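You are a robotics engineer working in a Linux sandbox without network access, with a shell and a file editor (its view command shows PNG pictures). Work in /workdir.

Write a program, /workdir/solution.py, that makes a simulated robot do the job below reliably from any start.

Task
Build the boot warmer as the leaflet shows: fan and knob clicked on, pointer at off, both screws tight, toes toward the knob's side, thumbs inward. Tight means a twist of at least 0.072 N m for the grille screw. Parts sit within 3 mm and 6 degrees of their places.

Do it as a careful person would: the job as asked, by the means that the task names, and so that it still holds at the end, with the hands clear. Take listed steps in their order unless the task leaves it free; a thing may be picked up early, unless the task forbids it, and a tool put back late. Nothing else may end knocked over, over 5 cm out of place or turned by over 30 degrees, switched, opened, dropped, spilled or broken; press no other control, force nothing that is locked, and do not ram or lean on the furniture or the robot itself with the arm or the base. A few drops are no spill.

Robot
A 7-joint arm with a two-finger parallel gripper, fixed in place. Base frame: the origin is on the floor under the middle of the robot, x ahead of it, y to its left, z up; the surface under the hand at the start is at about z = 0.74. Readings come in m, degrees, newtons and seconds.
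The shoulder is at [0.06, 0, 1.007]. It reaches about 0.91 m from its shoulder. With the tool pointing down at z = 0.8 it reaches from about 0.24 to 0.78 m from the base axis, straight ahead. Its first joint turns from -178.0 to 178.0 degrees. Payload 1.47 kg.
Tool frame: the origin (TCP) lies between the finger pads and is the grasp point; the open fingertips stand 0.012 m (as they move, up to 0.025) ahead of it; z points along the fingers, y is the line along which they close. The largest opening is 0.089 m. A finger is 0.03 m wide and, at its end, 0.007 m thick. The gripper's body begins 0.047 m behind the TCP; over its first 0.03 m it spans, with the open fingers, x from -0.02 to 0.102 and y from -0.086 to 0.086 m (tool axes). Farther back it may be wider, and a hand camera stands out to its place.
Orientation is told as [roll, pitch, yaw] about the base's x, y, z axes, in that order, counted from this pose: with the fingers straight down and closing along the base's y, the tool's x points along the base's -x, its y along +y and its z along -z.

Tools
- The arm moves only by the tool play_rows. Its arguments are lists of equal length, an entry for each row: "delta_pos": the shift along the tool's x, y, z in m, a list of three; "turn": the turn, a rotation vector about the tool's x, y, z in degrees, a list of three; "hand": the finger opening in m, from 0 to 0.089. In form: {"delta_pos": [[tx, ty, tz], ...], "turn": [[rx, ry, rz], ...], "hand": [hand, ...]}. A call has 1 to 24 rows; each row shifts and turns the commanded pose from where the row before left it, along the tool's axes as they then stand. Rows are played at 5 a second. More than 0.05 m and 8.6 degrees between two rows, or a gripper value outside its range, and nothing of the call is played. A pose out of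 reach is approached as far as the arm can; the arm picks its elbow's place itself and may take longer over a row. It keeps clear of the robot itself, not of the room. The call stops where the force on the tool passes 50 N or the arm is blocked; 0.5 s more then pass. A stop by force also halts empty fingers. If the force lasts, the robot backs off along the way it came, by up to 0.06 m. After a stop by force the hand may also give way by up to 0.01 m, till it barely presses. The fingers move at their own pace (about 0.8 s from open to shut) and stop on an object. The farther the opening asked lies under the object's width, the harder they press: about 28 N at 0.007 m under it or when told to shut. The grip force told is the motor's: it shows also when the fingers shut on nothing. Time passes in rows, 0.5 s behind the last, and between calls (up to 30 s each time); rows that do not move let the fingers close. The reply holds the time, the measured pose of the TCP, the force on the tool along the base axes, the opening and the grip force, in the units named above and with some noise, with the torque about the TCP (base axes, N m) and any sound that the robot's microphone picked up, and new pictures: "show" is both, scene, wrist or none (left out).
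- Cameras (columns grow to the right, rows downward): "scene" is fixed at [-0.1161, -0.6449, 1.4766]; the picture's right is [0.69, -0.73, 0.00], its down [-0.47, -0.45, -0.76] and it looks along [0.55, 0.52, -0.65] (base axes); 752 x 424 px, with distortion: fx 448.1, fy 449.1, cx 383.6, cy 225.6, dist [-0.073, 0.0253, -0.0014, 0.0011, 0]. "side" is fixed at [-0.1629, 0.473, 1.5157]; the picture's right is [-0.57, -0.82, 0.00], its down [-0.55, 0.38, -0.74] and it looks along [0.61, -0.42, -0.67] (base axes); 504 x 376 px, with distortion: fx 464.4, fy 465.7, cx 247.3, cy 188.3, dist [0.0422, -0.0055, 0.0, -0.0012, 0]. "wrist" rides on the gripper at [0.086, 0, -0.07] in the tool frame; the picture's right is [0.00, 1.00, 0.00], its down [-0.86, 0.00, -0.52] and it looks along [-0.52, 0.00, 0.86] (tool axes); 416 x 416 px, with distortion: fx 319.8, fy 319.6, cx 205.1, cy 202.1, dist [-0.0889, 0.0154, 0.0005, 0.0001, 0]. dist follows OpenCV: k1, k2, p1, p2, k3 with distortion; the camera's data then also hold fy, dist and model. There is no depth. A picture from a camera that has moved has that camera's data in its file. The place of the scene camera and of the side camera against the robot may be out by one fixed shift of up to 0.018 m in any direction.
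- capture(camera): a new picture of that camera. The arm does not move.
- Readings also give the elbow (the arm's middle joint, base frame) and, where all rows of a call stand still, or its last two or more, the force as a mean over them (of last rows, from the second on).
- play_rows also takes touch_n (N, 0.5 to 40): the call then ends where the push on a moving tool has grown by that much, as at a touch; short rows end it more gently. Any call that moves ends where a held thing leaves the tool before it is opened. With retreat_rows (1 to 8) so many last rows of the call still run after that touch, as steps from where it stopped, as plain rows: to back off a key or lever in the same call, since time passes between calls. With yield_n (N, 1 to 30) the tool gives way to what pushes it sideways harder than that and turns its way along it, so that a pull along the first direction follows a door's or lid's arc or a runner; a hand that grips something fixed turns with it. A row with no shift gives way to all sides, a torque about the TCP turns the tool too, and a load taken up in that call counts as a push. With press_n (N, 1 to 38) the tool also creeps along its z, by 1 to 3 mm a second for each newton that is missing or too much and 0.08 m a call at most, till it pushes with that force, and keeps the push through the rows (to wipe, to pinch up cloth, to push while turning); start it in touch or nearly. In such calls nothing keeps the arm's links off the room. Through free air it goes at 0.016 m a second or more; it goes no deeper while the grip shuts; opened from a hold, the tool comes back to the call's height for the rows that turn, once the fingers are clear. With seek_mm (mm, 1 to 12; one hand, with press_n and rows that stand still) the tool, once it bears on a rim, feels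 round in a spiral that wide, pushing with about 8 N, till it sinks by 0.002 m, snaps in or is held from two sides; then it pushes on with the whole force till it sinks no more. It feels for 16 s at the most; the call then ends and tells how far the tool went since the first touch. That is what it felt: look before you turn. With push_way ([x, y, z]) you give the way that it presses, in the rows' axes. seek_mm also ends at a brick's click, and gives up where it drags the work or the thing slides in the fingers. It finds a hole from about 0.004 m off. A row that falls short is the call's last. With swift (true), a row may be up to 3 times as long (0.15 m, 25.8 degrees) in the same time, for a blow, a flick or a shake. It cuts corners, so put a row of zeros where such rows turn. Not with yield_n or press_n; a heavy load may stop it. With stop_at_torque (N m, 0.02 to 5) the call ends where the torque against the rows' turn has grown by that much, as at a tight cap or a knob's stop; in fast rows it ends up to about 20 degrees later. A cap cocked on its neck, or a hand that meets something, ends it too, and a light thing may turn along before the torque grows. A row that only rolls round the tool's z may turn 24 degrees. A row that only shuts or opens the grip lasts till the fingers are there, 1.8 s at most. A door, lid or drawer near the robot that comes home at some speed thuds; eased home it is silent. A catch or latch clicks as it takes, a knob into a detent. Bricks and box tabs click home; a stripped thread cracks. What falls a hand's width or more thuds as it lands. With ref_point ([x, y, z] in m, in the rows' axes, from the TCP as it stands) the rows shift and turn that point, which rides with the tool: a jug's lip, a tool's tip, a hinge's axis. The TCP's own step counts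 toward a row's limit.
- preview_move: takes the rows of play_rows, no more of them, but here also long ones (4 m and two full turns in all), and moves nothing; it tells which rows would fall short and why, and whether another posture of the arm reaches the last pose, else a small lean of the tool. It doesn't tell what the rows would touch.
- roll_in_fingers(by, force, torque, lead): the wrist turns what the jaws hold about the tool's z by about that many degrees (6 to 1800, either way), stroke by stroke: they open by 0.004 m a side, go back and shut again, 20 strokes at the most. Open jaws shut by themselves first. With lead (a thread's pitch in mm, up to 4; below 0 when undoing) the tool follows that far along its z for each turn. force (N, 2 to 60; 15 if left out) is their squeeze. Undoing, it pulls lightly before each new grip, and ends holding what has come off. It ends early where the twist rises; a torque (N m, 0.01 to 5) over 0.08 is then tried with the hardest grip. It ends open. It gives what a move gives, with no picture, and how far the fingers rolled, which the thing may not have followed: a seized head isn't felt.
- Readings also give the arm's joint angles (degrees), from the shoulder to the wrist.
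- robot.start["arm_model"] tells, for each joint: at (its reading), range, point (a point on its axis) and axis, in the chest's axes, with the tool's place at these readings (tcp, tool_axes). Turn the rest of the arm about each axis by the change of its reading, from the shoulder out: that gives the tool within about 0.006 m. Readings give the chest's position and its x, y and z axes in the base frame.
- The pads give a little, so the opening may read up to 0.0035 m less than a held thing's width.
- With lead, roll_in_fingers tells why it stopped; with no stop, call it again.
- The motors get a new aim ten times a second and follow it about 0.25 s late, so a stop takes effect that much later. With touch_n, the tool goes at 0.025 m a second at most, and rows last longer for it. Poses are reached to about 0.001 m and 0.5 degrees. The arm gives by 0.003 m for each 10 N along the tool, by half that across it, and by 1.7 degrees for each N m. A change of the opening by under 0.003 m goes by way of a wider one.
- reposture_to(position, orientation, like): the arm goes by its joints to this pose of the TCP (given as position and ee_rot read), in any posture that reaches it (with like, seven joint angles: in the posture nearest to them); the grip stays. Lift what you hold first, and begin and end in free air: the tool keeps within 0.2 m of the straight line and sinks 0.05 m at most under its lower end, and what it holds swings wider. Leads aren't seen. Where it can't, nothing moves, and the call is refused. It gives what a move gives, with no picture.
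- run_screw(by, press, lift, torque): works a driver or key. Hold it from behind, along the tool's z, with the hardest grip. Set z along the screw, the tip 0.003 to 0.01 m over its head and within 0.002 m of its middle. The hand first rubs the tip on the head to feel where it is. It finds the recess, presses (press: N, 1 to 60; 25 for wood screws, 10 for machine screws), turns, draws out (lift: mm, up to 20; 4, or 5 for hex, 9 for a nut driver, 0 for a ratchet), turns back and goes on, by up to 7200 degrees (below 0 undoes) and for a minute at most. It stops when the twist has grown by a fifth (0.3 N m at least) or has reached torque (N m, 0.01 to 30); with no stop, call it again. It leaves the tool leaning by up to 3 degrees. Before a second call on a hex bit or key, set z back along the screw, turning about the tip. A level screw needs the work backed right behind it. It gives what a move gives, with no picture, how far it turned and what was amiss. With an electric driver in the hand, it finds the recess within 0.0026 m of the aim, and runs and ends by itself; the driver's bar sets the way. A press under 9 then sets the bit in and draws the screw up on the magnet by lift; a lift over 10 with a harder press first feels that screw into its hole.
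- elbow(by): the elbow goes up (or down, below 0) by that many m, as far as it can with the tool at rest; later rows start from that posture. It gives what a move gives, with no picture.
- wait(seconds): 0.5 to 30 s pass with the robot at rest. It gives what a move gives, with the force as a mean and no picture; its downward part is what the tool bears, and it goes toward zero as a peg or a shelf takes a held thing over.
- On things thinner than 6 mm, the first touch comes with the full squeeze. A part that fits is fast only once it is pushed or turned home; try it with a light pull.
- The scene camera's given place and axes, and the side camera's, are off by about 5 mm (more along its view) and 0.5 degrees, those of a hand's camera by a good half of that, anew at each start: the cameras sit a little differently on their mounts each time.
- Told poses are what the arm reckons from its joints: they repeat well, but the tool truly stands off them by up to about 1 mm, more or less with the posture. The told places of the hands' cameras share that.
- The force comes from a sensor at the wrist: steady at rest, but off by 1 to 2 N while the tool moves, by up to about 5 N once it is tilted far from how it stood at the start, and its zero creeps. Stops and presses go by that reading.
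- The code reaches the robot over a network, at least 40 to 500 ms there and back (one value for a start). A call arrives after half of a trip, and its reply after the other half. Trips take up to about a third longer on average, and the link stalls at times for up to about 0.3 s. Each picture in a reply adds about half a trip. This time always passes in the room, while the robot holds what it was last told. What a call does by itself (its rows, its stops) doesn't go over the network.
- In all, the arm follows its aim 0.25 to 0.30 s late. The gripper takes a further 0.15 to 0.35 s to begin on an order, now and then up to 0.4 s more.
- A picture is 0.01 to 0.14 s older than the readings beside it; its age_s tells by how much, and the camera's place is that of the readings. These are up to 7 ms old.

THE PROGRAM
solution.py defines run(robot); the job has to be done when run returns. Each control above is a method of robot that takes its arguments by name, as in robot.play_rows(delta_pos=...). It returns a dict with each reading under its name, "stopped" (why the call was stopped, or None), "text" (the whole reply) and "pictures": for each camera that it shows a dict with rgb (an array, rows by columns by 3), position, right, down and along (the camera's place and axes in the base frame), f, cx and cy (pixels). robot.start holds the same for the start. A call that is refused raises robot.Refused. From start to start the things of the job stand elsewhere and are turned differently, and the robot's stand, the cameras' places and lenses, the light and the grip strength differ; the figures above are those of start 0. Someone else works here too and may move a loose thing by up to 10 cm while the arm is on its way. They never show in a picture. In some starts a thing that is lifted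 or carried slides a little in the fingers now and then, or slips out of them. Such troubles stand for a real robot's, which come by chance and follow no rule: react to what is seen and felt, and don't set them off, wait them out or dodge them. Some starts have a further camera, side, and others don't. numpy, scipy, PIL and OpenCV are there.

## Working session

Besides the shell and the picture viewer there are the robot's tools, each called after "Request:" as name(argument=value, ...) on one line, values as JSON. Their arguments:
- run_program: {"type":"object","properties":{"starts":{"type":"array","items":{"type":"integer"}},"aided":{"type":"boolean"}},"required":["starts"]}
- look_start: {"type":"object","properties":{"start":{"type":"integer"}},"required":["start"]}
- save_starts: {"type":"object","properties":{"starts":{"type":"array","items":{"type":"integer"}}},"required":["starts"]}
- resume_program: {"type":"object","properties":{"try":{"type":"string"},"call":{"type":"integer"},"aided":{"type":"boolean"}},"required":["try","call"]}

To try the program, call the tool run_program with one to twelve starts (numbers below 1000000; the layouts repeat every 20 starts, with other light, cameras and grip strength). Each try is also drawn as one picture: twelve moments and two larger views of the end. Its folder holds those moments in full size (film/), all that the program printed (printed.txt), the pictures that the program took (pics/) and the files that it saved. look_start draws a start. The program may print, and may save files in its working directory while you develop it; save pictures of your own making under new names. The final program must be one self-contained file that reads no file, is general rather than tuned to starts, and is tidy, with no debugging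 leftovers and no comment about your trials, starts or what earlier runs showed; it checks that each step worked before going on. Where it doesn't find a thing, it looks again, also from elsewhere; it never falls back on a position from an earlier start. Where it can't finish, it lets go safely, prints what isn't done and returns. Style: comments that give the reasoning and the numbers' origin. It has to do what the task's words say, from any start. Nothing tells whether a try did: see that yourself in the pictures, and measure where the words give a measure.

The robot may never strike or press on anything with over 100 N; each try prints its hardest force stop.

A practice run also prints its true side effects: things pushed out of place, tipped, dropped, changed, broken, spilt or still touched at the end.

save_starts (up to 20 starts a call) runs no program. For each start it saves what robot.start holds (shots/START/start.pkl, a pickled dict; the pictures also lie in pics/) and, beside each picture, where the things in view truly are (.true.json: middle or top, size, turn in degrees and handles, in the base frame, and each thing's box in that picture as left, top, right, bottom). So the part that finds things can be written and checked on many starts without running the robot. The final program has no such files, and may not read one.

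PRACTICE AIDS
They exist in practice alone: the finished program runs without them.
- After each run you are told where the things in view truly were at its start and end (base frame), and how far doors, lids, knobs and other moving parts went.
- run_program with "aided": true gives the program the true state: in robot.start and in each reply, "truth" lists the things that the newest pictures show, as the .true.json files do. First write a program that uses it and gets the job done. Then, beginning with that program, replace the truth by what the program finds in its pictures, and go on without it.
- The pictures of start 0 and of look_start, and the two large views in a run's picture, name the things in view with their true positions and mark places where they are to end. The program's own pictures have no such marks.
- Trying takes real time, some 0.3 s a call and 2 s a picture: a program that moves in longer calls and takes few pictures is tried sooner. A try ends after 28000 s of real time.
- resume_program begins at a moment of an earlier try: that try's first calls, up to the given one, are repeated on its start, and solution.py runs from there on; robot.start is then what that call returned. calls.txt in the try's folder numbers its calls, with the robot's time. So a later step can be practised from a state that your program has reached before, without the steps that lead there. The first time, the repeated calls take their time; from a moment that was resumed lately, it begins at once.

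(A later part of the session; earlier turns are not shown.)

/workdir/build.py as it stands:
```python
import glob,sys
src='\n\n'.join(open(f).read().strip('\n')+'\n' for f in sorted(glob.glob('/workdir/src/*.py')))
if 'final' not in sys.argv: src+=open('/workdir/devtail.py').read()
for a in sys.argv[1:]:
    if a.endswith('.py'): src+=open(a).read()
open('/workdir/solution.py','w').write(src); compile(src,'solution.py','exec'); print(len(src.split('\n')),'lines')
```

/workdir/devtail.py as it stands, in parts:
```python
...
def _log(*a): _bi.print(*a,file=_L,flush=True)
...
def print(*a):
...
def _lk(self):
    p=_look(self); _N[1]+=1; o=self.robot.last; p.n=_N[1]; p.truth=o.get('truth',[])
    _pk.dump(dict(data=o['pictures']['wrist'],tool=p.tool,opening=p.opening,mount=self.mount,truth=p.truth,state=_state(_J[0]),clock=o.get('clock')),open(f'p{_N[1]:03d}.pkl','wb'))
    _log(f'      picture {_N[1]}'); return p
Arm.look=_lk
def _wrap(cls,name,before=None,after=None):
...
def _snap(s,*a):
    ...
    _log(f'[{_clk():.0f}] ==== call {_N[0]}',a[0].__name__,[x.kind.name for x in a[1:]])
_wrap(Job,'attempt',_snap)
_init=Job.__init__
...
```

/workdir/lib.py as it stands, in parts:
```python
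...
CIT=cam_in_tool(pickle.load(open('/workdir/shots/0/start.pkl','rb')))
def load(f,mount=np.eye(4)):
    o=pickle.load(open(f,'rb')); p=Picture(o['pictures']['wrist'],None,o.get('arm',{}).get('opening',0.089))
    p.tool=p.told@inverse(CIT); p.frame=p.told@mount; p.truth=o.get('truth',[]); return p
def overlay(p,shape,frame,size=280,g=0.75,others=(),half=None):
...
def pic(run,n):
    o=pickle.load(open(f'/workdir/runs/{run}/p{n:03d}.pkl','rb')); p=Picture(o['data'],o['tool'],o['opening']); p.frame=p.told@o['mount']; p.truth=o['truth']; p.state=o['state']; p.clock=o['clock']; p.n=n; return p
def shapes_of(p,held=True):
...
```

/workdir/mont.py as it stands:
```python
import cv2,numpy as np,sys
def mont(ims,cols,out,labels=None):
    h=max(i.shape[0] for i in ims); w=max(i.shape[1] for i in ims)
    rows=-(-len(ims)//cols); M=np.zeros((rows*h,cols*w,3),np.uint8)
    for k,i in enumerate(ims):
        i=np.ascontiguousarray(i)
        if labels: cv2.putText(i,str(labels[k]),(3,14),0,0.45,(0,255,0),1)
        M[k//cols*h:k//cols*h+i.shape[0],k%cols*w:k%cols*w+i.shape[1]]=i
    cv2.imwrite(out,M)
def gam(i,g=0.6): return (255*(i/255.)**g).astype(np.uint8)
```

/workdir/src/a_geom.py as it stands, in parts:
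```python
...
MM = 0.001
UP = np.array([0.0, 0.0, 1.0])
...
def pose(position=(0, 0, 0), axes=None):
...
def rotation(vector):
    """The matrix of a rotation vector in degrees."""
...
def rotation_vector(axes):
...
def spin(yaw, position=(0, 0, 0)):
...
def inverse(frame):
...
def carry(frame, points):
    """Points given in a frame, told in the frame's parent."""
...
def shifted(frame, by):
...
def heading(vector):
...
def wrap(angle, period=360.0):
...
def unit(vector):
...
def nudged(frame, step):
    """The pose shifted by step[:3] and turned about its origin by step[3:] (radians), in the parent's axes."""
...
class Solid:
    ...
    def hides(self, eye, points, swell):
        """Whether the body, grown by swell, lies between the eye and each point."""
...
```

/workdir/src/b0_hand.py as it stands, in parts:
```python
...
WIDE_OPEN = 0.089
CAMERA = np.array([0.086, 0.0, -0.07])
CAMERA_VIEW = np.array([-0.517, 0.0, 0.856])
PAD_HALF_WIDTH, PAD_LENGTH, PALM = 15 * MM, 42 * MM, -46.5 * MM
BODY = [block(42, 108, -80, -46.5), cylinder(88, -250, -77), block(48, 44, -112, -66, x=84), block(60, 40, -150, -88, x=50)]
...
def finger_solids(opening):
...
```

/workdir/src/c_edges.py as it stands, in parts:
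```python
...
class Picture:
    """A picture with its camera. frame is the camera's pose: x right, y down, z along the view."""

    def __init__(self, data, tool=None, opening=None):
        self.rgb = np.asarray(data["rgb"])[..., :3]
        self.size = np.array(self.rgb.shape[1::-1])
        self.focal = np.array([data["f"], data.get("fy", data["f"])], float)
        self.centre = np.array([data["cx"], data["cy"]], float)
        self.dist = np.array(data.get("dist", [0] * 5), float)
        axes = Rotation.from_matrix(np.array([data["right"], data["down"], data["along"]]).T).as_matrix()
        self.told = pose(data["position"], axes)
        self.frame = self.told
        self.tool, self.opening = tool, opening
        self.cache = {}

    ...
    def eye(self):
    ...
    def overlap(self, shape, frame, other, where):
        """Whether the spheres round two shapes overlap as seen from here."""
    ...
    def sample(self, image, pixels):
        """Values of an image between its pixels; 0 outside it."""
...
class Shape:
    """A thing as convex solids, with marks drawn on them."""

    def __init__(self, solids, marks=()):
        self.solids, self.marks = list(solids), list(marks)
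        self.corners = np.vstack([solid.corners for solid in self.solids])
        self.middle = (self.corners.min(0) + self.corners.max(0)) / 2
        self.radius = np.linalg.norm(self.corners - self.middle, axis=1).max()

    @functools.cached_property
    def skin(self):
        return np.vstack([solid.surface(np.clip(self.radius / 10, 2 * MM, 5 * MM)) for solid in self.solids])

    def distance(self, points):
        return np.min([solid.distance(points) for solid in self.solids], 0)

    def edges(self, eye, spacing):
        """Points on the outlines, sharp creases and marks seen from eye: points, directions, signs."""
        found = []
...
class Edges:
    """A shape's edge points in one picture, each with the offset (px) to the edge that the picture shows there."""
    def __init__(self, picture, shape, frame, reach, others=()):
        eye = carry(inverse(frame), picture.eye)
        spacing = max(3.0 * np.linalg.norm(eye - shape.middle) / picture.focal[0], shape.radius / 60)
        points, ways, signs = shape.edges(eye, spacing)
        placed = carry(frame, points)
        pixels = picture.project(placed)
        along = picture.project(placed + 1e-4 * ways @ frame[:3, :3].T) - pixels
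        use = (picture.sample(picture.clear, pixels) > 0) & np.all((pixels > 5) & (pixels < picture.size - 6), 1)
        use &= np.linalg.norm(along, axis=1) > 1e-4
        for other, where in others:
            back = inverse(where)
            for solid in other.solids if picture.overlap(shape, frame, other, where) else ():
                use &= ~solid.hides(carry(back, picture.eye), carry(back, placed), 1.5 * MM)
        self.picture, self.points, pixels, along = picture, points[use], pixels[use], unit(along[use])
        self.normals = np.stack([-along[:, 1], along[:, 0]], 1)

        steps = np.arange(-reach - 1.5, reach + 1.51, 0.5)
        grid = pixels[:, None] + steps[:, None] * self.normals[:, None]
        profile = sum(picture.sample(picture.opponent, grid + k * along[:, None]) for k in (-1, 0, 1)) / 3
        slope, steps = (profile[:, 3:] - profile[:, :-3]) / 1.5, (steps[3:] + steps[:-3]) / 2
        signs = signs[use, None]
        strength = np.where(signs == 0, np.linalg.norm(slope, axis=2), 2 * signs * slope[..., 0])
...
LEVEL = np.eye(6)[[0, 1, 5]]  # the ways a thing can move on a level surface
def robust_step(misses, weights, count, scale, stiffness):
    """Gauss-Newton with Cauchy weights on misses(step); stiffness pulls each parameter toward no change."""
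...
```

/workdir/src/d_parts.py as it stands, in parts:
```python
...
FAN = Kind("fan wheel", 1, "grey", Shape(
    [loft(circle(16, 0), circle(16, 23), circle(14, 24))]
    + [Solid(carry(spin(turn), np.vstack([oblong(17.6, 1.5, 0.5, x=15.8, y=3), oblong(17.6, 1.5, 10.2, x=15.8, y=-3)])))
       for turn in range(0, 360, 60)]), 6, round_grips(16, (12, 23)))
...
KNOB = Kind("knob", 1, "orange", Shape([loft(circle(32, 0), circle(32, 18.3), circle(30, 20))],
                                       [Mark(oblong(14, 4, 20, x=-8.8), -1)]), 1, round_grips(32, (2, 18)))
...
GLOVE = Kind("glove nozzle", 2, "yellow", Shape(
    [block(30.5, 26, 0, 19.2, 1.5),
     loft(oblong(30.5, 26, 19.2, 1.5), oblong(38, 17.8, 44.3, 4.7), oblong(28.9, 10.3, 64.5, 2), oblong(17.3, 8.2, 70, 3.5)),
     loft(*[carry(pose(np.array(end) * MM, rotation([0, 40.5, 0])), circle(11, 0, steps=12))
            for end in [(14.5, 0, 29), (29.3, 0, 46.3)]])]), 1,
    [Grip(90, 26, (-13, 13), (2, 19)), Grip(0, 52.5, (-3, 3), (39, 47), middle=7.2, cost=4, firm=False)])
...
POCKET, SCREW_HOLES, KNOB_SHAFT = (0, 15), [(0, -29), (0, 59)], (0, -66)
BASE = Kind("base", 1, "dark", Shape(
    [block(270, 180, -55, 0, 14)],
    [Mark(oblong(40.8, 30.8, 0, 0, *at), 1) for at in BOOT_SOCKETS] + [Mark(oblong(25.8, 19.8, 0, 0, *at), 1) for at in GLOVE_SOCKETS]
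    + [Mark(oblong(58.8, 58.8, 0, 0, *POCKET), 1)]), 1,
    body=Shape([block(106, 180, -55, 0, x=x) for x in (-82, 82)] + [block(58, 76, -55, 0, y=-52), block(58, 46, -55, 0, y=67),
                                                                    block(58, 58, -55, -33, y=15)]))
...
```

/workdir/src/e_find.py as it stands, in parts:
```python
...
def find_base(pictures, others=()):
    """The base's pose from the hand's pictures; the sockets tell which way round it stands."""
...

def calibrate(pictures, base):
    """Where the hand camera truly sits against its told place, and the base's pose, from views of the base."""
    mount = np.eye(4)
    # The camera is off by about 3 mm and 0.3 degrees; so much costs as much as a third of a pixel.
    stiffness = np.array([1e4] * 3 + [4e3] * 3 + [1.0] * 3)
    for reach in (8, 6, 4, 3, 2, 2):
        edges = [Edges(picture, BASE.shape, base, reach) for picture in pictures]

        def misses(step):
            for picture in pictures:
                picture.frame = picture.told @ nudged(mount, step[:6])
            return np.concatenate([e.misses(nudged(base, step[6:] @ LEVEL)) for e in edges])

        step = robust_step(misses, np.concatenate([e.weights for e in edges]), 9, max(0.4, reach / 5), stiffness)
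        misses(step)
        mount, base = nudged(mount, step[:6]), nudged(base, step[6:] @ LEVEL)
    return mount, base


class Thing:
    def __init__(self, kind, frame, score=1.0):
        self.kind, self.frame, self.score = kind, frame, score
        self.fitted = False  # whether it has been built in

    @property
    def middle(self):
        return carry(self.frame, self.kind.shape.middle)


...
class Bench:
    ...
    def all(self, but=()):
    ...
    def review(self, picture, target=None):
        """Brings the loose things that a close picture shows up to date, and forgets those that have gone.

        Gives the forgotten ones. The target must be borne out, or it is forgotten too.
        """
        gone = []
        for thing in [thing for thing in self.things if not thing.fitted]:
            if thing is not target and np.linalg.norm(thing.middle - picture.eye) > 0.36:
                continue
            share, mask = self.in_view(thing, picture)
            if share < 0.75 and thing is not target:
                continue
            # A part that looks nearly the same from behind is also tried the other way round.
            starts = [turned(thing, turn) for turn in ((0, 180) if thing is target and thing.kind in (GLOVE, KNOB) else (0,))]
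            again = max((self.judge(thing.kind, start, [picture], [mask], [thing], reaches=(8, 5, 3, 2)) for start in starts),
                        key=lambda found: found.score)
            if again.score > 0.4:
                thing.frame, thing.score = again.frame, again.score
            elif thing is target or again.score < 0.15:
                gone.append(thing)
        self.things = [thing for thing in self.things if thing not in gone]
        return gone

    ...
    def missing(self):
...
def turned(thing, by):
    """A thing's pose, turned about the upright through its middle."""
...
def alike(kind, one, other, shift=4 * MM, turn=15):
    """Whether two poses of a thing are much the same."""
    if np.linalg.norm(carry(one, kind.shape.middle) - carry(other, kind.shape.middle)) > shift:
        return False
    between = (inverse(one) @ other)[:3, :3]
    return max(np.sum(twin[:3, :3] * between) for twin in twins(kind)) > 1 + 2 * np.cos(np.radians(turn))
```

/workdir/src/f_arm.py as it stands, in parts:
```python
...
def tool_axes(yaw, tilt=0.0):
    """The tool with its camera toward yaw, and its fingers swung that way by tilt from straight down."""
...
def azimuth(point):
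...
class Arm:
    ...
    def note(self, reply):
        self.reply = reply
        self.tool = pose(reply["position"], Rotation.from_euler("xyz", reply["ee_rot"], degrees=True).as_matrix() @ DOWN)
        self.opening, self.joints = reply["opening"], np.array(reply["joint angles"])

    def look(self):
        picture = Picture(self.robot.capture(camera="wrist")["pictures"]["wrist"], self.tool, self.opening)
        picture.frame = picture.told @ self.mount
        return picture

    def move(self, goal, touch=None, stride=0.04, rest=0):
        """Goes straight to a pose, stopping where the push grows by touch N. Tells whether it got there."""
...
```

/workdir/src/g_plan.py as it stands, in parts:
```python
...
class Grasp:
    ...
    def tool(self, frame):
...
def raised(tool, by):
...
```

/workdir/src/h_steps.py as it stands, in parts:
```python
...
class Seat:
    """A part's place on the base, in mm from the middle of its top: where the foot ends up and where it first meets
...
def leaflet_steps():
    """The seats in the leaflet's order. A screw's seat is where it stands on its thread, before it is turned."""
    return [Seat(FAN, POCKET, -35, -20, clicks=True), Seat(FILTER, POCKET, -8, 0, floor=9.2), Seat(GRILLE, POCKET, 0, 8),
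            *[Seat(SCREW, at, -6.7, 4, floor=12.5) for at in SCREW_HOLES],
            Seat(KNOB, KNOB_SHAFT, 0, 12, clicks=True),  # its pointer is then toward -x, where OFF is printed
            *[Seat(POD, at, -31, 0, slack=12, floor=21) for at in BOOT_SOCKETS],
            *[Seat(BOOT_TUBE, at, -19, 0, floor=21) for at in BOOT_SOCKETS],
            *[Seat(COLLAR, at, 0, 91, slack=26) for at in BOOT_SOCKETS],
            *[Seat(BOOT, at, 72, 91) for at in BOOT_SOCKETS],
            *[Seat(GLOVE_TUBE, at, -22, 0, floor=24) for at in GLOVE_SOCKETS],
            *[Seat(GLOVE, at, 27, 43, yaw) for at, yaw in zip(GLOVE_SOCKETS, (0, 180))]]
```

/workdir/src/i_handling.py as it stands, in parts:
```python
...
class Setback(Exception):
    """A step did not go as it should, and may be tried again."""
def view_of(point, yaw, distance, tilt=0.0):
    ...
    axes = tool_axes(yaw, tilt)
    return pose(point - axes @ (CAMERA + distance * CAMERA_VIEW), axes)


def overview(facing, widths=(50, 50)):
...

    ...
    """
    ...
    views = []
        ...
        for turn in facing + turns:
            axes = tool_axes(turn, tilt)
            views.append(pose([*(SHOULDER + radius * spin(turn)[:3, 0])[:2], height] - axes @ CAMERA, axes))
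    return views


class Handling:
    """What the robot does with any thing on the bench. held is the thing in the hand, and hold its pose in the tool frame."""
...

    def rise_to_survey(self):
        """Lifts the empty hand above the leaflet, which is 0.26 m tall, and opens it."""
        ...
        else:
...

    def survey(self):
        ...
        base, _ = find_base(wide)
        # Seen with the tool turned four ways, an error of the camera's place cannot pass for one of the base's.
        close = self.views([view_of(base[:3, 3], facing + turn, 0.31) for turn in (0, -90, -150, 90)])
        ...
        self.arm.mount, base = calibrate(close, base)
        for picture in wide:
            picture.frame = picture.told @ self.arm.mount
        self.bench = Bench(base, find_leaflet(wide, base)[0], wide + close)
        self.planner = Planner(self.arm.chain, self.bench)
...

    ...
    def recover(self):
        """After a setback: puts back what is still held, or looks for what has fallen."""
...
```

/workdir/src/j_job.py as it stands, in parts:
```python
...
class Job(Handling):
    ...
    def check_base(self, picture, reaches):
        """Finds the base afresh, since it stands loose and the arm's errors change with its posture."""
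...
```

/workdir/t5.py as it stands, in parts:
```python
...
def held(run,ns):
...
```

```bash
cd /workdir; python3 - <<'E'
import re
def sub(f,a,b,n=1):
    s=open(f).read(); assert s.count(a)>=1,(f,a); open(f,'w').write(s.replace(a,b) if n==0 else s.replace(a,b,n))
sub('src/b0_hand.py','''CAMERA = np.array([0.086, 0.0, -0.07])
CAMERA_VIEW = np.array([-0.517, 0.0, 0.856])
''','''CAMERA = pose([0.0862, 0.0, -0.0695], rotation([0, -31.14, 0]) @ rotation([0, 0, 90]))  # the hand camera's told place
''')
sub('src/b0_hand.py','''@functools.cache
def hand_points''','''class OpenFingers:
    """The straight stretches of the open fingers' outline, as the hand camera sees it."""

    middle, radius = np.zeros(3), 0.05

    def __init__(self, opening):
        inner = opening / 2 / MM
        ends = MM * np.array([[[14.7, inner + 8.3, 8.7], [14.7, inner + 8.3, -4.3]], [[14.7, inner + 3, 10.7], [14.7, inner + 7.6, 10.7]],
                              [[10.5, inner, 9.5], [-10.5, inner, 9.5]], [[-13.5, inner, 5.5], [-13.5, inner, -24.5]],
                              [[14.7, inner + 9.3, -9.3], [14.7, inner + 9.3, -16.3]]])
        self.ends = np.concatenate([ends, ends * [1, -1, 1]])

    def edges(self, eye, spacing):
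        points = np.concatenate([np.linspace(*ends, 12) for ends in self.ends])
        return points, np.repeat(unit(self.ends[:, 1] - self.ends[:, 0]), 12, 0), np.zeros(len(points))


@functools.cache
def hand_points''')
sub('src/c_edges.py','def __init__(self, data, tool=None, opening=None):','def __init__(self, data, opening=None):')
sub('src/c_edges.py','''        self.tool, self.opening = tool, opening
''','''        self.opening = opening  # given for a picture in which the fingers are in the way
        self.tool = None if opening is None else self.told @ inverse(CAMERA)
''')
sub('src/c_edges.py','''        use = (picture.sample(picture.clear, pixels) > 0) & np.all((pixels > 5) & (pixels < picture.size - 6), 1)
        use &= np.linalg.norm(along, axis=1) > 1e-4
        for other, where in others:
            back = inverse(where)
            for solid in other.solids if picture.overlap(shape, frame, other, where) else ():
                use &= ~solid.hides(carry(back, picture.eye), carry(back, placed), 1.5 * MM)
''','''        use = np.all((pixels > 5) & (pixels < picture.size - 6), 1) & (np.linalg.norm(along, axis=1) > 1e-4)
        screens = [(other.solids, where, 1.5 * MM) for other, where in others if picture.overlap(shape, frame, other, where)]
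        screens += [] if picture.tool is None else [(finger_solids(picture.opening), picture.tool, 0.6 * MM)]
        for solids, where, swell in screens:
            back = inverse(where)
            for solid in solids:
                use &= ~solid.hides(carry(back, picture.eye), carry(back, placed), swell)
''')
s=open('src/e_find.py').read()
a=s.index('def calibrate'); b=s.index('class Thing')
s=s[:a]+'''def calibrate(stations, wide, base):
    """Where the hand camera truly sits against its told place, and the base's pose.

    At each station the tool has turned on the spot over the base, which shows where its axis runs. The fingers
    tell the rest; they stand out sharply where the wide pictures, with their changing ground, are laid over each other.
    """
    fingers = Picture(dict(wide[0].data, rgb=np.uint8(np.percentile([picture.rgb for picture in wide], 70, axis=0))))
    outline, views = OpenFingers(np.mean([picture.opening for picture in wide])), sum(stations, [])
    # The unknowns: the camera's shift and turn, the base's move, and the arm's own error at each station.
    # They are expected within 3 mm and 0.3 degrees, freely, and within 0.5 mm; so much costs as much as 2 pixels.
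    spread = np.array([3 * MM] * 3 + [0.005] * 3 + [1.0] * 3 + [0.5 * MM] * 3 * len(stations))
    values = np.zeros(len(spread))

    def place(values):
        mount = nudged(np.eye(4), values[:6])
        fingers.frame = CAMERA @ mount
        for station, error in zip(stations, values[9:].reshape(-1, 3)):
            for picture in station:
                picture.frame = shifted(picture.told @ mount, error)
        return mount, nudged(base, values[6:9] @ LEVEL)

    for reach in (14, 10, 8, 6, 4, 3, 2, 2):
        placed = place(values)[1]
        edges = [Edges(picture, BASE.shape, placed, reach) for picture in views]
        own = Edges(fingers, outline, np.eye(4), 1.5 * reach - 1)

        def misses(step):
            moved = place(values + step)[1]
            return np.concatenate([e.misses(moved) for e in edges] + [own.misses(np.eye(4)), 0.1 * (values + step) / spread])

        weights = np.concatenate([e.weights for e in edges] + [3 * own.weights, np.full(len(spread), 400)])
        values = values + robust_step(misses, weights, len(values), max(0.4, reach / 5), 1 / spread ** 2)
    return place(values)


'''+s[b:]
s=s.replace('''            # A part that looks nearly the same from behind is also tried the other way round.
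            starts = [turned(thing, turn) for turn in ((0, 180) if thing is target and thing.kind in (GLOVE, KNOB) else (0,))]
''','''            starts = [thing.frame]
            if thing is target:
                # One edge is easily taken for the next, and some parts look nearly the same from behind.
                starts += [shifted(thing.frame, 4 * MM * spin(way)[:3, 0]) for way in range(0, 360, 90)]
                starts += [turned(thing, 180)] * (thing.kind in (GLOVE, KNOB))
''')
open('src/e_find.py','w').write(s)
sub('src/c_edges.py','''        self.rgb = np.asarray(data["rgb"])[..., :3]
''','''        self.data, self.rgb = data, np.asarray(data["rgb"])[..., :3]
''')
sub('src/f_arm.py','''        picture = Picture(self.robot.capture(camera="wrist")["pictures"]["wrist"], self.tool, self.opening)
        picture.frame = picture.told @ self.mount
''','''        """A picture from the hand. Its place is the steadiest reading of the tool's, so the next move counts from that."""
        if self.swinging:
            self.move(self.aim)
        picture = Picture(self.robot.capture(camera="wrist")["pictures"]["wrist"], self.opening)
        picture.frame, self.aim = picture.told @ self.mount, picture.tool
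''')
sub('src/f_arm.py','''        self.reply = reply
''','''        self.reply, self.swinging = reply, False
''')
sub('src/f_arm.py','''            return False
        arrived = not self.reply''','''            return False
        self.swinging = True  # such a move ends before the arm has quite come to rest
        arrived = not self.reply''')
sub('src/i_handling.py','pose(point - axes @ (CAMERA + distance * CAMERA_VIEW), axes)','pose(point - axes @ carry(CAMERA, distance * UP), axes)')
sub('src/i_handling.py','- axes @ CAMERA, axes))','- axes @ CAMERA[:3, 3], axes))')
s=open('src/i_handling.py').read()
a=s.index('        # Seen with the tool turned four ways'); b=s.index('        for picture in wide:')
s=s[:a]+'''        high = self.turn_over(base, 0.2, (0, -120, 120))
        base, share = find_base(high) if len(high) == 3 else (base, 0)
        if share < 0.1:
            raise Setback("the base was not found")
        self.arm.mount, base = calibrate([high, self.turn_over(base, 0.095, (120, 0, -120))], wide, base)
        self.arm.move(raised(self.arm.aim, 0.06))
'''+s[b:]
s=s.replace('wide + close','wide + high')
s=s.replace('''    def rise_to_survey(self):''','''    def turn_over(self, base, height, turns):
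        """Pictures with the tool upright over the base's middle, turned by its last joint alone."""
        spot = base[:3, 3] + height * UP
        return self.views([pose(spot, tool_axes(azimuth(spot) + turn)) for turn in turns])

    def rise_to_survey(self):''')
open('src/i_handling.py','w').write(s)
sub('src/h_steps.py','Seat(FAN, POCKET, -35, -20,','Seat(FAN, POCKET, -35, -22,')
sub('lib.py',"p=Picture(o['data'],o['tool'],o['opening'])","p=Picture(o['data'],o['opening'])")
sub('lib.py',"p=Picture(o['pictures']['wrist'],None,o.get('arm',{}).get('opening',0.089))\n    p.tool=p.told@inverse(CIT); ","p=Picture(o['pictures']['wrist'],o.get('arm',{}).get('opening',0.089))\n    ")
E
grep -n "CAMERA" src/*.py; python3 -c "
from lib import *
print(CAMERA.round(4)); print(CIT.round(4))"
```

```text
src/b0_hand.py:6:CAMERA = pose([0.0862, 0.0, -0.0695], rotation([0, -31.14, 0]) @ rotation([0, 0, 90]))  # the hand camera's told place
src/c_edges.py:28:        self.tool = None if opening is None else self.told @ inverse(CAMERA)
src/e_find.py:86:        fingers.frame = CAMERA @ mount
src/i_handling.py:10:    return pose(point - axes @ carry(CAMERA, distance * UP), axes)
src/i_handling.py:23:            views.append(pose([*(SHOULDER + radius * spin(turn)[:3, 0])[:2], height] - axes @ CAMERA[:3, 3], axes))
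[[ 0.     -0.8559 -0.5171  0.0862]
 [ 1.      0.      0.      0.    ]
 [ 0.     -0.5171  0.8559 -0.0695]
 [ 0.      0.      0.      1.    ]]
[[ 2.000e-04 -8.557e-01 -5.174e-01  8.650e-02]
 [ 1.000e+00  1.000e-03 -1.200e-03 -2.000e-04]
 [ 1.500e-03 -5.174e-01  8.557e-01 -6.970e-02]
 [ 0.000e+00  0.000e+00  0.000e+00  1.000e+00]]
```

```bash
cd /workdir; python3 -c "
from lib import *
p=pic('030_start0',22); print(p.state['held']); 
for t in p.truth[:16]: print(t)
"; grep -v "^      #" runs/030_start0/log.txt | grep -v "^      pic" | cut -c1-200 | head -30
```

```text
None
{'name': 'filter pad', 'centre': [0.338, -0.38, 0.748], 'size': [0.058, 0.058, 0.016], 'yaw': 76.0, 'tilt': 0, 'foot_top_z': [0.74, 0.756]}
{'name': 'fan grille', 'centre': [0.382, -0.262, 0.752], 'size': [0.066, 0.108, 0.025], 'yaw': -107.0, 'tilt': 0, 'foot_top_z': [0.74, 0.765]}
{'name': 'scent pod', 'centre': [0.359, 0.294, 0.758], 'size': [0.04, 0.03, 0.036], 'yaw': 134.0, 'tilt': 0, 'foot_top_z': [0.74, 0.776]}
{'name': 'boot tube', 'centre': [0.306, 0.187, 0.795], 'size': [0.04, 0.03, 0.11], 'yaw': 103.0, 'tilt': 0, 'foot_top_z': [0.74, 0.85]}
{'name': 'drip collar', 'centre': [0.575, 0.331, 0.746], 'size': [0.058, 0.05, 0.012], 'yaw': -77.0, 'tilt': 0, 'foot_top_z': [0.74, 0.752]}
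{'name': 'boot nozzle', 'centre': [0.563, 0.184, 0.77], 'size': [0.047, 0.072, 0.06], 'yaw': -45.0, 'tilt': 0, 'foot_top_z': [0.74, 0.8]}
{'name': 'glove tube', 'centre': [0.353, 0.351, 0.772], 'size': [0.025, 0.019, 0.065], 'yaw': 153.0, 'tilt': 0, 'foot_top_z': [0.74, 0.805]}
{'name': 'glove nozzle', 'centre': [0.511, -0.255, 0.775], 'size': [0.053, 0.026, 0.07], 'yaw': 150.0, 'tilt': 0, 'foot_top_z': [0.74, 0.81]}
{'name': 'scent pod', 'centre': [0.397, 0.423, 0.758], 'size': [0.04, 0.03, 0.036], 'yaw': 121.0, 'tilt': 0, 'foot_top_z': [0.74, 0.776]}
{'name': 'boot tube', 'centre': [0.382, 0.086, 0.795], 'size': [0.04, 0.03, 0.11], 'yaw': -9.0, 'tilt': 0, 'foot_top_z': [0.74, 0.85]}
{'name': 'drip collar', 'centre': [0.419, 0.2, 0.746], 'size': [0.058, 0.05, 0.012], 'yaw': 31.0, 'tilt': 0, 'foot_top_z': [0.74, 0.752]}
{'name': 'boot nozzle', 'centre': [0.678, 0.398, 0.77], 'size': [0.047, 0.072, 0.06], 'yaw': -114.0, 'tilt': 0, 'foot_top_z': [0.74, 0.8]}
{'name': 'glove tube', 'centre': [0.6, 0.26, 0.772], 'size': [0.025, 0.019, 0.065], 'yaw': -13.0, 'tilt': 0, 'foot_top_z': [0.74, 0.805]}
{'name': 'glove nozzle', 'centre': [0.723, -0.33, 0.775], 'size': [0.053, 0.026, 0.07], 'yaw': -73.0, 'tilt': 0, 'foot_top_z': [0.74, 0.81]}
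{'name': 'fan wheel', 'centre': [0.435, -0.505, 0.752], 'size': [0.049, 0.046, 0.024], 'yaw': 93.0, 'tilt': 0, 'foot_top_z': [0.74, 0.764]}
{'name': 'grille screw', 'centre': [0.595, -0.372, 0.75], 'size': [0.009, 0.009, 0.02], 'yaw': -135.0, 'tilt': 0, 'foot_top_z': [0.74, 0.76]}
   search all () ['boot nozzle 0.74 (573.2,194.3,740.0;-44.8)', 'boot nozzle 0.68 (693.4,390.7,740.0;-114.6)', 'glove nozzle 0.80 (720.0,-324.8,740.0;-72.3)', 'glove nozzle 0.63 (515.5,-259.7,740.0;14
[39] look_everywhere
   search ['boot tube'] (False,) [] cpu 1.4
   search ['boot tube'] (True,) [] cpu 12.4
[90] ==== call 62 fit_part ['fan wheel']
[90] take fan wheel (433.0,-506.4,740.0;32.7) cost 1.0 w 16 gap 6.0 tilt 0 skew 0.0 tips [0.0, 0.0, 13.0] short 0
   review ['filter pad 0.81 0.1mm 1d', 'knob 0.45 0.6mm 2d', 'fan wheel 0.74 0.9mm 1d', 'screw 0.55 2.9mm 11d'] GONE [] cpu 0.1
   review ['knob 0.45 0.1mm 1d', 'fan wheel 0.71 0.3mm 0d', 'screw 0.43 1.3mm 7d'] GONE [] cpu 0.1
   hold 0.42 d[0.0, 0.0, -1.3] r[-0.0, 0.0, -0.0] cpu 0.1
   base 0.89 d[0.2, -0.9, 0.0] r[0.0, 0.0, 0.0] (512.9,-51.3,795.0;-90.6)
   hold 0.50 same cpu 0.1
   base 0.85 d[-0.1, 0.3, 0.0] r[0.0, 0.0, -0.1] (513.2,-51.2,795.0;-90.7)
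   press True left -1.1 short 0
   base 0.92 d[0.2, -0.1, 0.0] r[0.0, 0.0, -0.0] (513.1,-51.4,795.0;-90.7)
[136 #83] >>> fitted: fan wheel
[136] ==== call 83 fit_part ['filter pad']
[136] take filter pad (338.0,-380.0,740.0;75.5) cost 2.7 w 58 gap 6.0 tilt 0 skew 0.0 tips [0.0, -0.0, 9.5] short 0
   review ['filter pad 0.94 1.6mm 0d', 'knob 0.84 1.4mm 5d', 'grille 0.83 1.2mm 0d'] GONE [] cpu 0.1
   review ['filter pad 0.93 0.2mm 0d'] GONE [] cpu 0.1
   hold 0.66 d[-0.0, -0.0, 0.4] r[-0.0, 0.0, 0.0] cpu 0.1
   base 0.82 d[-0.0, -0.3, 0.0] r[0.0, 0.0, -0.0] (512.8,-51.4,795.0;-90.7)
   hold 0.80 d[-1.2, 0.0, 1.8] r[-0.0, -1.7, 0.0] cpu 0.1
   base 0.86 d[0.2, 0.0, 0.0] r[0.0, 0.0, -0.0] (512.8,-51.6,795.0;-90.7)
   press False left 9.0 short 0
   hold 0.69 d[0.0, 0.0, 1.1] r[-0.0, 0.0, -0.0] cpu 0.1
   base 0.82 d[-0.8, 0.0, 0.0] r[0.0, 0.0, -0.0] (512.8,-50.8,795.0;-90.7)
   press False left 9.7 short 0
   hold 0.81 d[0.1, -0.0, -1.4] r[0.0, 2.1, -0.0] cpu 0.1
   base 0.83 d[0.5, 0.2, 0.0] r[0.0, 0.0, -0.0] (513.1,-51.3,795.0;-90.7)
   press True left 1.1 short 0
```

```bash
cd /workdir; python3 - <<'E'
s=open('devtail.py').read()
s=s.replace("""    _log(f'      picture {_N[1]}'); return p""","""    _log(f'      picture {_N[1]}'); j=_J[0]
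    if j.held:
        t=_true(p,j.held.kind,p.tool@j.hold)
        if t: _log(f'   p{p.n} true-held',np.round(p.tool[:3,:3].T@(np.array(t['centre'])-carry(p.tool@j.hold,j.held.kind.shape.middle))*1e3,1).tolist(),'yaw',round(wrap(t['yaw']-heading((p.tool@j.hold)[:,0]),360/(j.held.kind.turns or 360))),'tilt',t['tilt'],'op',round(p.opening*1e3,1))
    return p
def _true(p,kind,F):
    c=[t for t in p.truth if t['name']=={'grille':'fan grille','screw':'grille screw','knob':'timer knob'}.get(kind.name,kind.name) or (kind is KNOB and 'knob' in t['name'])]
    t=min(c,key=lambda t:np.linalg.norm(np.array(t['centre'])-carry(F,kind.shape.middle)),default=None)
    return t if t and np.linalg.norm(np.array(t['centre'])-carry(F,kind.shape.middle))<0.06 else None
def _mount(s,c,r,t,*a): _log('   mount',np.round(s.arm.mount[:3,3]*1e3,2),rotation_vector(s.arm.mount[:3,:3]).round(2),'missing',[k.name for k in s.bench.missing()])""")
s=s.replace("_wrap(Job,'attempt',_snap)","_wrap(Job,'attempt',_snap); _wrap(Handling,'survey',None,_mount)")
open('devtail.py','w').write(s)
E
cat > x_log.py <<'E'

def _ch(self,picture): return 0
Handling.check_hold=_ch
_go=Handling.go
def _g(self,tool,touch=None,stride=0.04):
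    if self.held and stride==0.015: self.arm.look()
    _go(self,tool,touch,stride)
    if self.held and stride==0.015: self.arm.look()
Handling.go=_g
_lg=Handling.let_go
def _l(self,gap):
    t=_lg(self,gap); self.arm.look(); return t
Handling.let_go=_l
def _cs(self,thing):
    p=self.arm.look(); self.check_base(p,(6,4,3,2)); t=_true(p,thing.kind,thing.frame)
    _log(f'   p{p.n} true-seat',t and (np.round((np.array(t['centre'])-thing.middle)*1e3,1).tolist(),round(wrap(t['yaw']-heading(thing.frame[:,0]),360/(thing.kind.turns or 360))),t['tilt']))
Job.check_seated=_cs
def _at(self,step,*a):
    _snap(self,step,*a)
    for attempt in range(3):
        try:
            if attempt: self.recover()
            return step(attempt,*a)
        except Setback as e: print('setback',e)
    raise Setback('too many')
Job.attempt=_at
E
python3 build.py x_log.py
```

```text
2030 lines
```

Request:
run_program(starts=[0,4,11,15], aided=true)

```text
start 0: the program ran to its end; ended at 750 s after 385 calls; force stops 0; side effects: none; picture: runs/031_start0/film.png
truly, at the start (base frame, m): filter pad middle [0.338, -0.38, 0.748], turned 76.0 degrees; fan grille middle [0.382, -0.262, 0.752], turned -107.0 degrees; scent pod middle [0.359, 0.294, 0.758], turned 134.0 degrees; boot tube middle [0.306, 0.187, 0.795], turned 103.0 degrees; drip collar middle [0.575, 0.331, 0.746], turned -77.0 degrees; boot nozzle middle [0.563, 0.184, 0.77], turned -45.0 degrees; glove tube middle [0.353, 0.351, 0.772], turned 153.0 degrees; glove nozzle middle [0.511, -0.255, 0.775], turned 150.0 degrees; scent pod middle [0.397, 0.423, 0.758], turned 121.0 degrees; boot tube middle [0.382, 0.086, 0.795], turned -9.0 degrees; drip collar middle [0.419, 0.2, 0.746], turned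 31.0 degrees; boot nozzle middle [0.678, 0.398, 0.77], turned -114.0 degrees; glove tube middle [0.6, 0.26, 0.772], turned -13.0 degrees; glove nozzle middle [0.723, -0.33, 0.775], turned -73.0 degrees; fan wheel middle [0.435, -0.505, 0.752], turned 93.0 degrees; grille screw middle [0.595, -0.372, 0.75], turned -135.0 degrees
truly, at the end (base frame, m): filter pad middle [0.529, -0.05, 0.795], turned 0.0 degrees; fan grille middle [0.53, -0.049, 0.807], turned -90.0 degrees; scent pod middle [0.359, 0.294, 0.758], turned 134.0 degrees; boot tube middle [0.306, 0.187, 0.795], turned 103.0 degrees; drip collar middle [0.575, 0.331, 0.746], turned -77.0 degrees; boot nozzle middle [0.563, 0.184, 0.77], turned -45.0 degrees; glove tube middle [0.353, 0.351, 0.772], turned 153.0 degrees; glove nozzle middle [0.511, -0.255, 0.775], turned 150.0 degrees; scent pod middle [0.397, 0.423, 0.758], turned 121.0 degrees; boot tube middle [0.382, 0.086, 0.795], turned -9.0 degrees; drip collar middle [0.419, 0.2, 0.746], turned 31.0 degrees; boot nozzle middle [0.678, 0.398, 0.77], turned -114.0 degrees; glove tube middle [0.6, 0.26, 0.772], turned -13.0 degrees; glove nozzle middle [0.723, -0.33, 0.775], turned -73.0 degrees; fan wheel middle [0.529, -0.05, 0.772], turned 60.0 degrees; grille screw middle [0.485, -0.05, 0.793], turned -82.0 degrees
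255 setback the screw needs another grasp
260 setback the screw needs another grasp
731 setback a screw did not come tight
750 setback the hand has no room at the screwdriver
750 setback the hand has no room at the screwdriver
750 not done: too many

start 4: the program ran to its end; ended at 209 s after 148 calls; force stops 0; side effects: none; picture: runs/031_start4/film.png
truly, at the start (base frame, m): filter pad middle [0.456, -0.461, 0.748], turned 126.0 degrees; fan grille middle [0.688, -0.421, 0.752], turned -66.0 degrees; scent pod middle [0.377, 0.137, 0.758], turned -104.0 degrees; boot tube middle [0.664, 0.105, 0.795], turned 44.0 degrees; drip collar middle [0.543, 0.203, 0.746], turned -78.0 degrees; boot nozzle middle [0.377, 0.394, 0.77], turned 84.0 degrees; glove tube middle [0.615, 0.46, 0.772], turned -46.0 degrees; glove nozzle middle [0.63, -0.317, 0.775], turned -75.0 degrees; scent pod middle [0.332, 0.206, 0.758], turned 132.0 degrees; boot tube middle [0.465, 0.28, 0.795], turned 79.0 degrees; drip collar middle [0.724, 0.373, 0.746], turned -156.0 degrees; boot nozzle middle [0.467, 0.376, 0.77], turned -177.0 degrees; glove tube middle [0.562, 0.403, 0.772], turned -39.0 degrees; glove nozzle middle [0.626, -0.228, 0.775], turned -100.0 degrees; fan wheel middle [0.34, -0.316, 0.752], turned 142.0 degrees; grille screw middle [0.461, -0.169, 0.75], turned -82.0 degrees
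truly, at the end (base frame, m): filter pad middle [0.529, 0.0, 0.795], turned 90.0 degrees; fan grille middle [0.528, -0.001, 0.807], turned 90.0 degrees; scent pod middle [0.377, 0.137, 0.758], turned -104.0 degrees; boot tube middle [0.664, 0.105, 0.795], turned 44.0 degrees; drip collar middle [0.543, 0.203, 0.746], turned -78.0 degrees; boot nozzle middle [0.377, 0.394, 0.77], turned 84.0 degrees; glove tube middle [0.615, 0.46, 0.772], turned -46.0 degrees; glove nozzle middle [0.63, -0.317, 0.775], turned -75.0 degrees; scent pod middle [0.332, 0.206, 0.758], turned 132.0 degrees; boot tube middle [0.465, 0.28, 0.795], turned 79.0 degrees; drip collar middle [0.724, 0.373, 0.746], turned -156.0 degrees; boot nozzle middle [0.467, 0.376, 0.77], turned -177.0 degrees; glove tube middle [0.562, 0.403, 0.772], turned -39.0 degrees; glove nozzle middle [0.626, -0.228, 0.775], turned -100.0 degrees; fan wheel middle [0.529, 0.0, 0.772], turned 120.0 degrees; grille screw middle [0.461, -0.169, 0.75], turned -82.0 degrees
192 setback the screw needs another grasp
198 setback the screw needs another grasp
209 setback the screw needs another grasp
209 not done: too many

start 11: the program ran to its end; ended at 503 s after 374 calls; force stops 0; side effects: bd driver is still touched; picture: runs/031_start11/film.png
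truly, at the start (base frame, m): filter pad middle [0.682, 0.083, 0.748], turned 43.0 degrees; fan grille middle [0.9, 0.094, 0.752], turned -147.0 degrees; scent pod middle [0.335, 0.141, 0.758], turned 32.0 degrees; boot tube middle [0.324, 0.466, 0.795], turned -136.0 degrees; drip collar middle [0.414, 0.428, 0.746], turned -160.0 degrees; boot nozzle middle [0.414, 0.547, 0.77], turned 148.0 degrees; glove tube middle [0.086, 0.543, 0.772], turned 110.0 degrees; glove nozzle middle [0.799, 0.021, 0.775], turned -104.0 degrees; scent pod middle [0.253, 0.25, 0.758], turned -171.0 degrees; boot tube middle [0.29, 0.413, 0.795], turned 31.0 degrees; drip collar middle [0.245, 0.524, 0.746], turned -151.0 degrees; boot nozzle middle [0.167, 0.417, 0.77], turned -28.0 degrees; glove tube middle [0.254, 0.365, 0.772], turned 56.0 degrees; glove nozzle middle [0.777, 0.192, 0.775], turned -131.0 degrees; fan wheel middle [0.593, 0.052, 0.752], turned 131.0 degrees; grille screw middle [0.747, 0.111, 0.75], turned -119.0 degrees
truly, at the end (base frame, m): filter pad middle [0.551, 0.268, 0.795], turned -45.0 degrees; fan grille middle [0.552, 0.268, 0.807], turned 135.0 degrees; scent pod middle [0.335, 0.141, 0.758], turned 32.0 degrees; boot tube middle [0.324, 0.466, 0.795], turned -136.0 degrees; drip collar middle [0.414, 0.428, 0.746], turned -160.0 degrees; boot nozzle middle [0.414, 0.547, 0.77], turned 148.0 degrees; glove tube middle [0.086, 0.543, 0.772], turned 110.0 degrees; glove nozzle middle [0.796, 0.02, 0.775], turned -102.0 degrees; scent pod middle [0.253, 0.25, 0.758], turned -171.0 degrees; boot tube middle [0.29, 0.413, 0.795], turned 31.0 degrees; drip collar middle [0.245, 0.524, 0.746], turned -151.0 degrees; boot nozzle middle [0.167,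 0.417, 0.77], turned -28.0 degrees; glove tube middle [0.254, 0.365, 0.772], turned 56.0 degrees; glove nozzle middle [0.777, 0.192, 0.775], turned -131.0 degrees; fan wheel middle [0.551, 0.268, 0.772], turned 75.0 degrees; grille screw middle [0.582, 0.299, 0.798], turned -109.0 degrees
173 setback a move fell short (stopped in row 2: the force on the tool changed by as much as was asked; the commanded pose now lies on the row's line, as far along as the tool got)
213 setback the screw needs another grasp
430 setback a screw did not come tight
470 setback no free way was found
501 setback no free way was found
501 not done: too many

start 15: the program ran to its end; ended at 256 s after 177 calls; force stops 0; side effects: none; picture: runs/031_start15/film.png
truly, at the start (base frame, m): filter pad middle [0.391, -0.363, 0.748], turned 169.0 degrees; fan grille middle [0.463, -0.261, 0.752], turned -95.0 degrees; scent pod middle [0.564, 0.268, 0.758], turned -22.0 degrees; boot tube middle [0.581, 0.17, 0.795], turned -174.0 degrees; drip collar middle [0.835, 0.255, 0.746], turned 136.0 degrees; boot nozzle middle [0.414, 0.333, 0.77], turned 42.0 degrees; glove tube middle [0.521, 0.34, 0.772], turned -160.0 degrees; glove nozzle middle [0.659, -0.489, 0.775], turned 22.0 degrees; scent pod middle [0.447, 0.215, 0.758], turned -126.0 degrees; boot tube middle [0.717, 0.04, 0.795], turned -119.0 degrees; drip collar middle [0.713, 0.296, 0.746], turned 119.0 degrees; boot nozzle middle [0.395, 0.132, 0.77], turned 70.0 degrees; glove tube middle [0.642, 0.116, 0.772], turned -90.0 degrees; glove nozzle middle [0.353, -0.281, 0.775], turned 111.0 degrees; fan wheel middle [0.684, -0.284, 0.752], turned -146.0 degrees; timer knob middle [0.468, -0.584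, 0.75], turned -133.0 degrees
truly, at the end (base frame, m): filter pad middle [0.579, -0.05, 0.795], turned 90.0 degrees; fan grille middle [0.578, -0.049, 0.807], turned -90.0 degrees; scent pod middle [0.564, 0.268, 0.758], turned -22.0 degrees; boot tube middle [0.581, 0.17, 0.795], turned -174.0 degrees; drip collar middle [0.835, 0.255, 0.746], turned 136.0 degrees; boot nozzle middle [0.414, 0.333, 0.77], turned 42.0 degrees; glove tube middle [0.521, 0.34, 0.772], turned -160.0 degrees; glove nozzle middle [0.659, -0.489, 0.775], turned 22.0 degrees; scent pod middle [0.447, 0.215, 0.758], turned -126.0 degrees; boot tube middle [0.717, 0.04, 0.795], turned -119.0 degrees; drip collar middle [0.713, 0.296, 0.746], turned 119.0 degrees; boot nozzle middle [0.395, 0.132, 0.77], turned 70.0 degrees; glove tube middle [0.642, 0.116, 0.772], turned -90.0 degrees; glove nozzle middle [0.353, -0.281, 0.775], turned 111.0 degrees; fan wheel middle [0.579, -0.05, 0.772], turned 119.0 degrees; grille screw middle [0.539, -0.415, 0.75], turned 63.0 degrees
107 setback the fingers did not close on the fan wheel as they should
121 setback the fan wheel was not where it had been
240 setback the screw needs another grasp
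246 setback the screw needs another grasp
256 setback the screw needs another grasp
256 not done: too many
```

```bash
cd /workdir; cat > L.sh <<'E'
#!/bin/bash
# L.sh run [from] [to]: log without calls
grep -v "^      #" runs/$1/log.txt | grep -v "^      pic" | grep -v "==== call" | sed 's/GONE \[\] cpu.*//; s/ r\[-\?0.0, -\?0.0, / r[/; s/, 0.0\] r/] r/' | sed -n "${2:-1},${3:-999}p" | cut -c1-${4:-170}
E
chmod +x L.sh; ./L.sh 031_start0 1 100; for s in 4 11 15; do grep mount runs/031_start$s/log.txt; done
```

```text
   search all () ['boot nozzle 0.88 (572.9,194.1,740.0;-45.0)', 'boot nozzle 0.84 (691.5,389.6,740.0;-114.4)', 'glove nozzle 0.83 (719.8,-324.1,740.0;-73.1)', 'glove nozz
[64] look_everywhere
   search ['boot tube'] (False,) ['boot tube 0.43 (305.0,186.0,740.0;102.2)'] cpu 1.6
   search [] (True,) [] cpu 0.0
   mount [-0.48  1.12 -4.5 ] [ 0.02  0.19 -0.07] missing []
[123] take fan wheel (434.2,-505.2,740.0;31.6) cost 1.0 w 16 gap 6.0 tilt 0 skew 0.0 tips [0.0, 0.0, 13.0] short 0
   review ['knob 0.45 0.9mm 2d', 'fan wheel 0.72 0.6mm 1d', 'screw 0.51 2.4mm 10d'] 
   review ['filter pad 0.80 0.2mm 0d', 'knob 0.46 0.1mm 1d', 'fan wheel 0.70 0.2mm 0d'] 
   p34 true-held [-0.5, -0.6, 0.0] yaw 0 tilt 0 op 16.1
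   p35 true-held [-0.3, -0.5, -0.1] yaw 0 tilt 0 op 16.1
   p36 true-held [-1.6, -0.3, -0.1] yaw 1 tilt 0 op 16.1
   base 0.90 d[0.2, 0.0] r[0.0] (513.8,-51.2,795.0;-90.1)
   p37 true-held [-0.7, 0.1, 0.2] yaw 0 tilt 0 op 16.1
   base 0.59 d[-0.1, 0.1] r[-0.1] (513.9,-51.1,795.0;-90.2)
   press True left 0.5 short 0
   base 0.91 d[-0.1, -0.0] r[0.1] (513.9,-51.0,795.0;-90.1)
   p39 true-seat ([0.1, 1.0, 0.0], 0, 0)
[158 #124] >>> fitted: fan wheel
[158] take filter pad (337.5,-379.8,740.0;76.0) cost 2.7 w 58 gap 6.0 tilt 0 skew 0.0 tips [0.0, -0.0, 9.5] short 0
   review ['filter pad 0.90 1.3mm 0d', 'knob 0.86 0.9mm 5d', 'grille 0.83 0.7mm 0d'] 
   review ['filter pad 0.91 0.2mm 0d'] 
   p42 true-held [-0.5, -0.4, 0.1] yaw 0 tilt 0 op 58.0
   p43 true-held [-0.9, -0.9, -0.3] yaw 0 tilt 1 op 58.0
   p44 true-held [-1.5, -0.4, -0.4] yaw 0 tilt 0 op 58.0
   base 0.80 d[0.0, -0.1] r[-0.0] (513.7,-51.0,795.0;-90.1)
   p45 true-held [-2.0, -0.1, -0.5] yaw 0 tilt 0 op 58.0
   base 0.83 d[-0.0, 0.0] r[-0.0] (513.8,-51.0,795.0;-90.1)
   press True left 0.1 short 0
   base 0.92 d[-0.0, -0.2] r[-0.0] (513.6,-51.0,795.0;-90.1)
   p47 true-seat ([1.4, 2.0, 0.0], 0, 0)
[189 #150] >>> fitted: filter pad
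[189] take grille (381.5,-263.1,740.0;72.6) cost 1.7 w 8 gap 6.0 tilt 0 skew 0.0 tips [0.0, -0.0, 15.5] short 0
   review ['grille 0.89 0.5mm 0d', 'wooden block 0.56 0.7mm 0d'] 
   review ['grille 0.88 0.3mm 0d'] 
   p50 true-held [0.1, -0.7, -0.6] yaw 0 tilt 0 op 8.0
   p51 true-held [0.2, -1.0, 0.1] yaw 0 tilt 0 op 8.0
   p52 true-held [-0.4, -0.6, -0.6] yaw 0 tilt 0 op 8.0
   base 0.76 d[0.0, 0.2] r[0.0] (513.7,-51.0,795.0;-90.1)
   p53 true-held [0.4, -1.2, 0.3] yaw 0 tilt 0 op 8.0
   base 0.64 d[0.3, -0.0] r[-0.1] (513.7,-51.3,795.0;-90.1)
   press True left -0.3 short 0
   base 0.78 d[-0.3, 0.3] r[0.1] (513.9,-51.0,795.0;-90.1)
   p55 true-seat ([1.1, 2.0, -0.5], 0, 0)
[218 #177] >>> fitted: grille
[218] take screw (592.9,-372.6,740.0;8.3) cost 1.1 w 9 gap 6.0 tilt 0 skew 0.0 tips [-0.0, 6.0, 13.5] short 0
   review ['glove nozzle 0.66 2.1mm 1d', 'screw 0.71 0.8mm 3d', 'screw 0.74 2.2mm 37d'] 
   review ['screw 0.72 0.1mm 12d', 'screw 0.71 0.0mm 24d'] 
   p58 true-held [-1.0, -0.7, 0.2] yaw 0 tilt 2 op 9.2
   p59 true-held [-0.6, -0.9, 0.2] yaw 0 tilt 2 op 9.2
   p60 true-held [0.8, -1.4, -0.1] yaw 0 tilt 2 op 9.2
   base 0.99 d[-0.2, -0.2] r[0.1] (513.7,-50.8,795.0;-90.0)
   p61 true-held [1.0, -0.8, 0.3] yaw 0 tilt 2 op 9.2
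   base 0.91 d[0.3, -0.1] r[-0.0] (513.6,-51.1,795.0;-90.1)
   press True left -1.3 short 0
   base 0.99 d[0.0, 0.2] r[0.0] (513.8,-51.1,795.0;-90.0)
   p63 true-seat ([0.2, 1.1, -0.3], 0, 0)
[249 #204] >>> fitted: screw
[249] take screw (505.6,-344.5,740.0;60.8) cost 0.9 w 9 gap 6.0 tilt 0 skew 0.0 tips [-0.0, -7.5, 13.5] short 0
   review ['glove nozzle 0.86 0.6mm 1d', 'wooden block 0.55 0.2mm 0d', 'screw 0.67 0.3mm 30d'] 
[255 #208] >>> setback the screw needs another grasp
[255] recover
[255] take screw (505.7,-344.8,740.0;90.9) cost 0.9 w 9 gap 6.0 tilt 0 skew 0.0 tips [-0.0, -7.5, 13.5] short 0
   review ['glove nozzle 0.81 0.4mm 0d', 'screw 0.67 0.8mm 40d'] 
[260 #212] >>> setback the screw needs another grasp
[260] recover
[260] take screw (505.3,-345.5,740.0;130.8) cost 0.9 w 9 gap 6.0 tilt 0 skew 0.0 tips [0.0, 7.5, 13.5] short 0
   review ['wooden block 0.69 0.5mm 0d', 'screw 0.83 1.6mm 9d'] 
   review ['glove nozzle 0.67 1.2mm 0d', 'wooden block 0.59 0.2mm 0d', 'screw 0.83 0.1mm 16d'] 
   base 0.78 d[-0.1, -0.1] r[-0.0] (513.7,-51.0,795.0;-90.1)
   base 0.46 d[0.7, -0.3] r[-0.0] (513.5,-51.7,795.0;-90.1)
   press True left -1.0 short 0
   base 0.76 d[-0.1, 0.2] r[-0.1] (513.7,-51.6,795.0;-90.2)
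   p73 true-seat None
[291 #238] >>> fitted: screw
[291] take screwdriver (312.6,-1.0,753.3;-88.2) cost 0.0 w 33 gap 6.0 tilt 0 skew 0.0 tips [10.1, -0.0, -49.4] short 0
   review ['screwdriver 0.73 1.1mm 0d'] 
   review ['screwdriver 0.68 0.5mm 0d'] 
   driver tip [148.2   0.   38.2] G [-1.2 -0.  16.7]
   base 0.97 d[-1.4, -0.2] r[0.0] (513.5,-50.2,795.0;-90.2)
   driver tip [  1.3  -0.  172.3] G [ 0.5  0.  21.3]
   driver tip [  2.    0.  172.1] G [ 0.1  0.  21.1]
   base 0.99 d[1.0, 0.5] r[0.0] (513.9,-51.2,795.0;-90.2)
   driver tip [-10.4   0.  170.3] G [ 0.3  0.  19.6]
[538 #313] >>> tightened: screw
   driver tip [ -6.4  -0.  171.5] G [-0.8 -0.  20.6]
   base 0.76 d[-0.2, -0.6] r[-0.2] (513.3,-51.0,795.0;-90.3)
   driver tip [-11.   -0.  170.7] G [-2.2 -0.  19.9]
[731 #372] >>> setback a screw did not come tight
[731] recover
[732] set_down
[739] look_around
   review [] 
   review [] 
   search ['screwdriver'] (False,) [] cpu 0.1
   search ['screwdriver'] (True,) ['screwdriver 0.58 (517.8,-93.9,807.4;129.6)'] cpu 5.9
[750] clear_way
[750 #385] >>> setback the hand has no room at the screwdriver
[750] recover
[750] clear_way
[750 #385] >>> setback the hand has no room at the screwdriver
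   mount [ 0.67  0.2  -1.94] [-0.2   0.14  0.48] missing []
   mount [-0.48  3.06 -2.65] [-0.16 -0.1   0.18] missing []
   mount [-1.44  1.22 -1.36] [ 0.01 -0.08 -0.01] missing []
```

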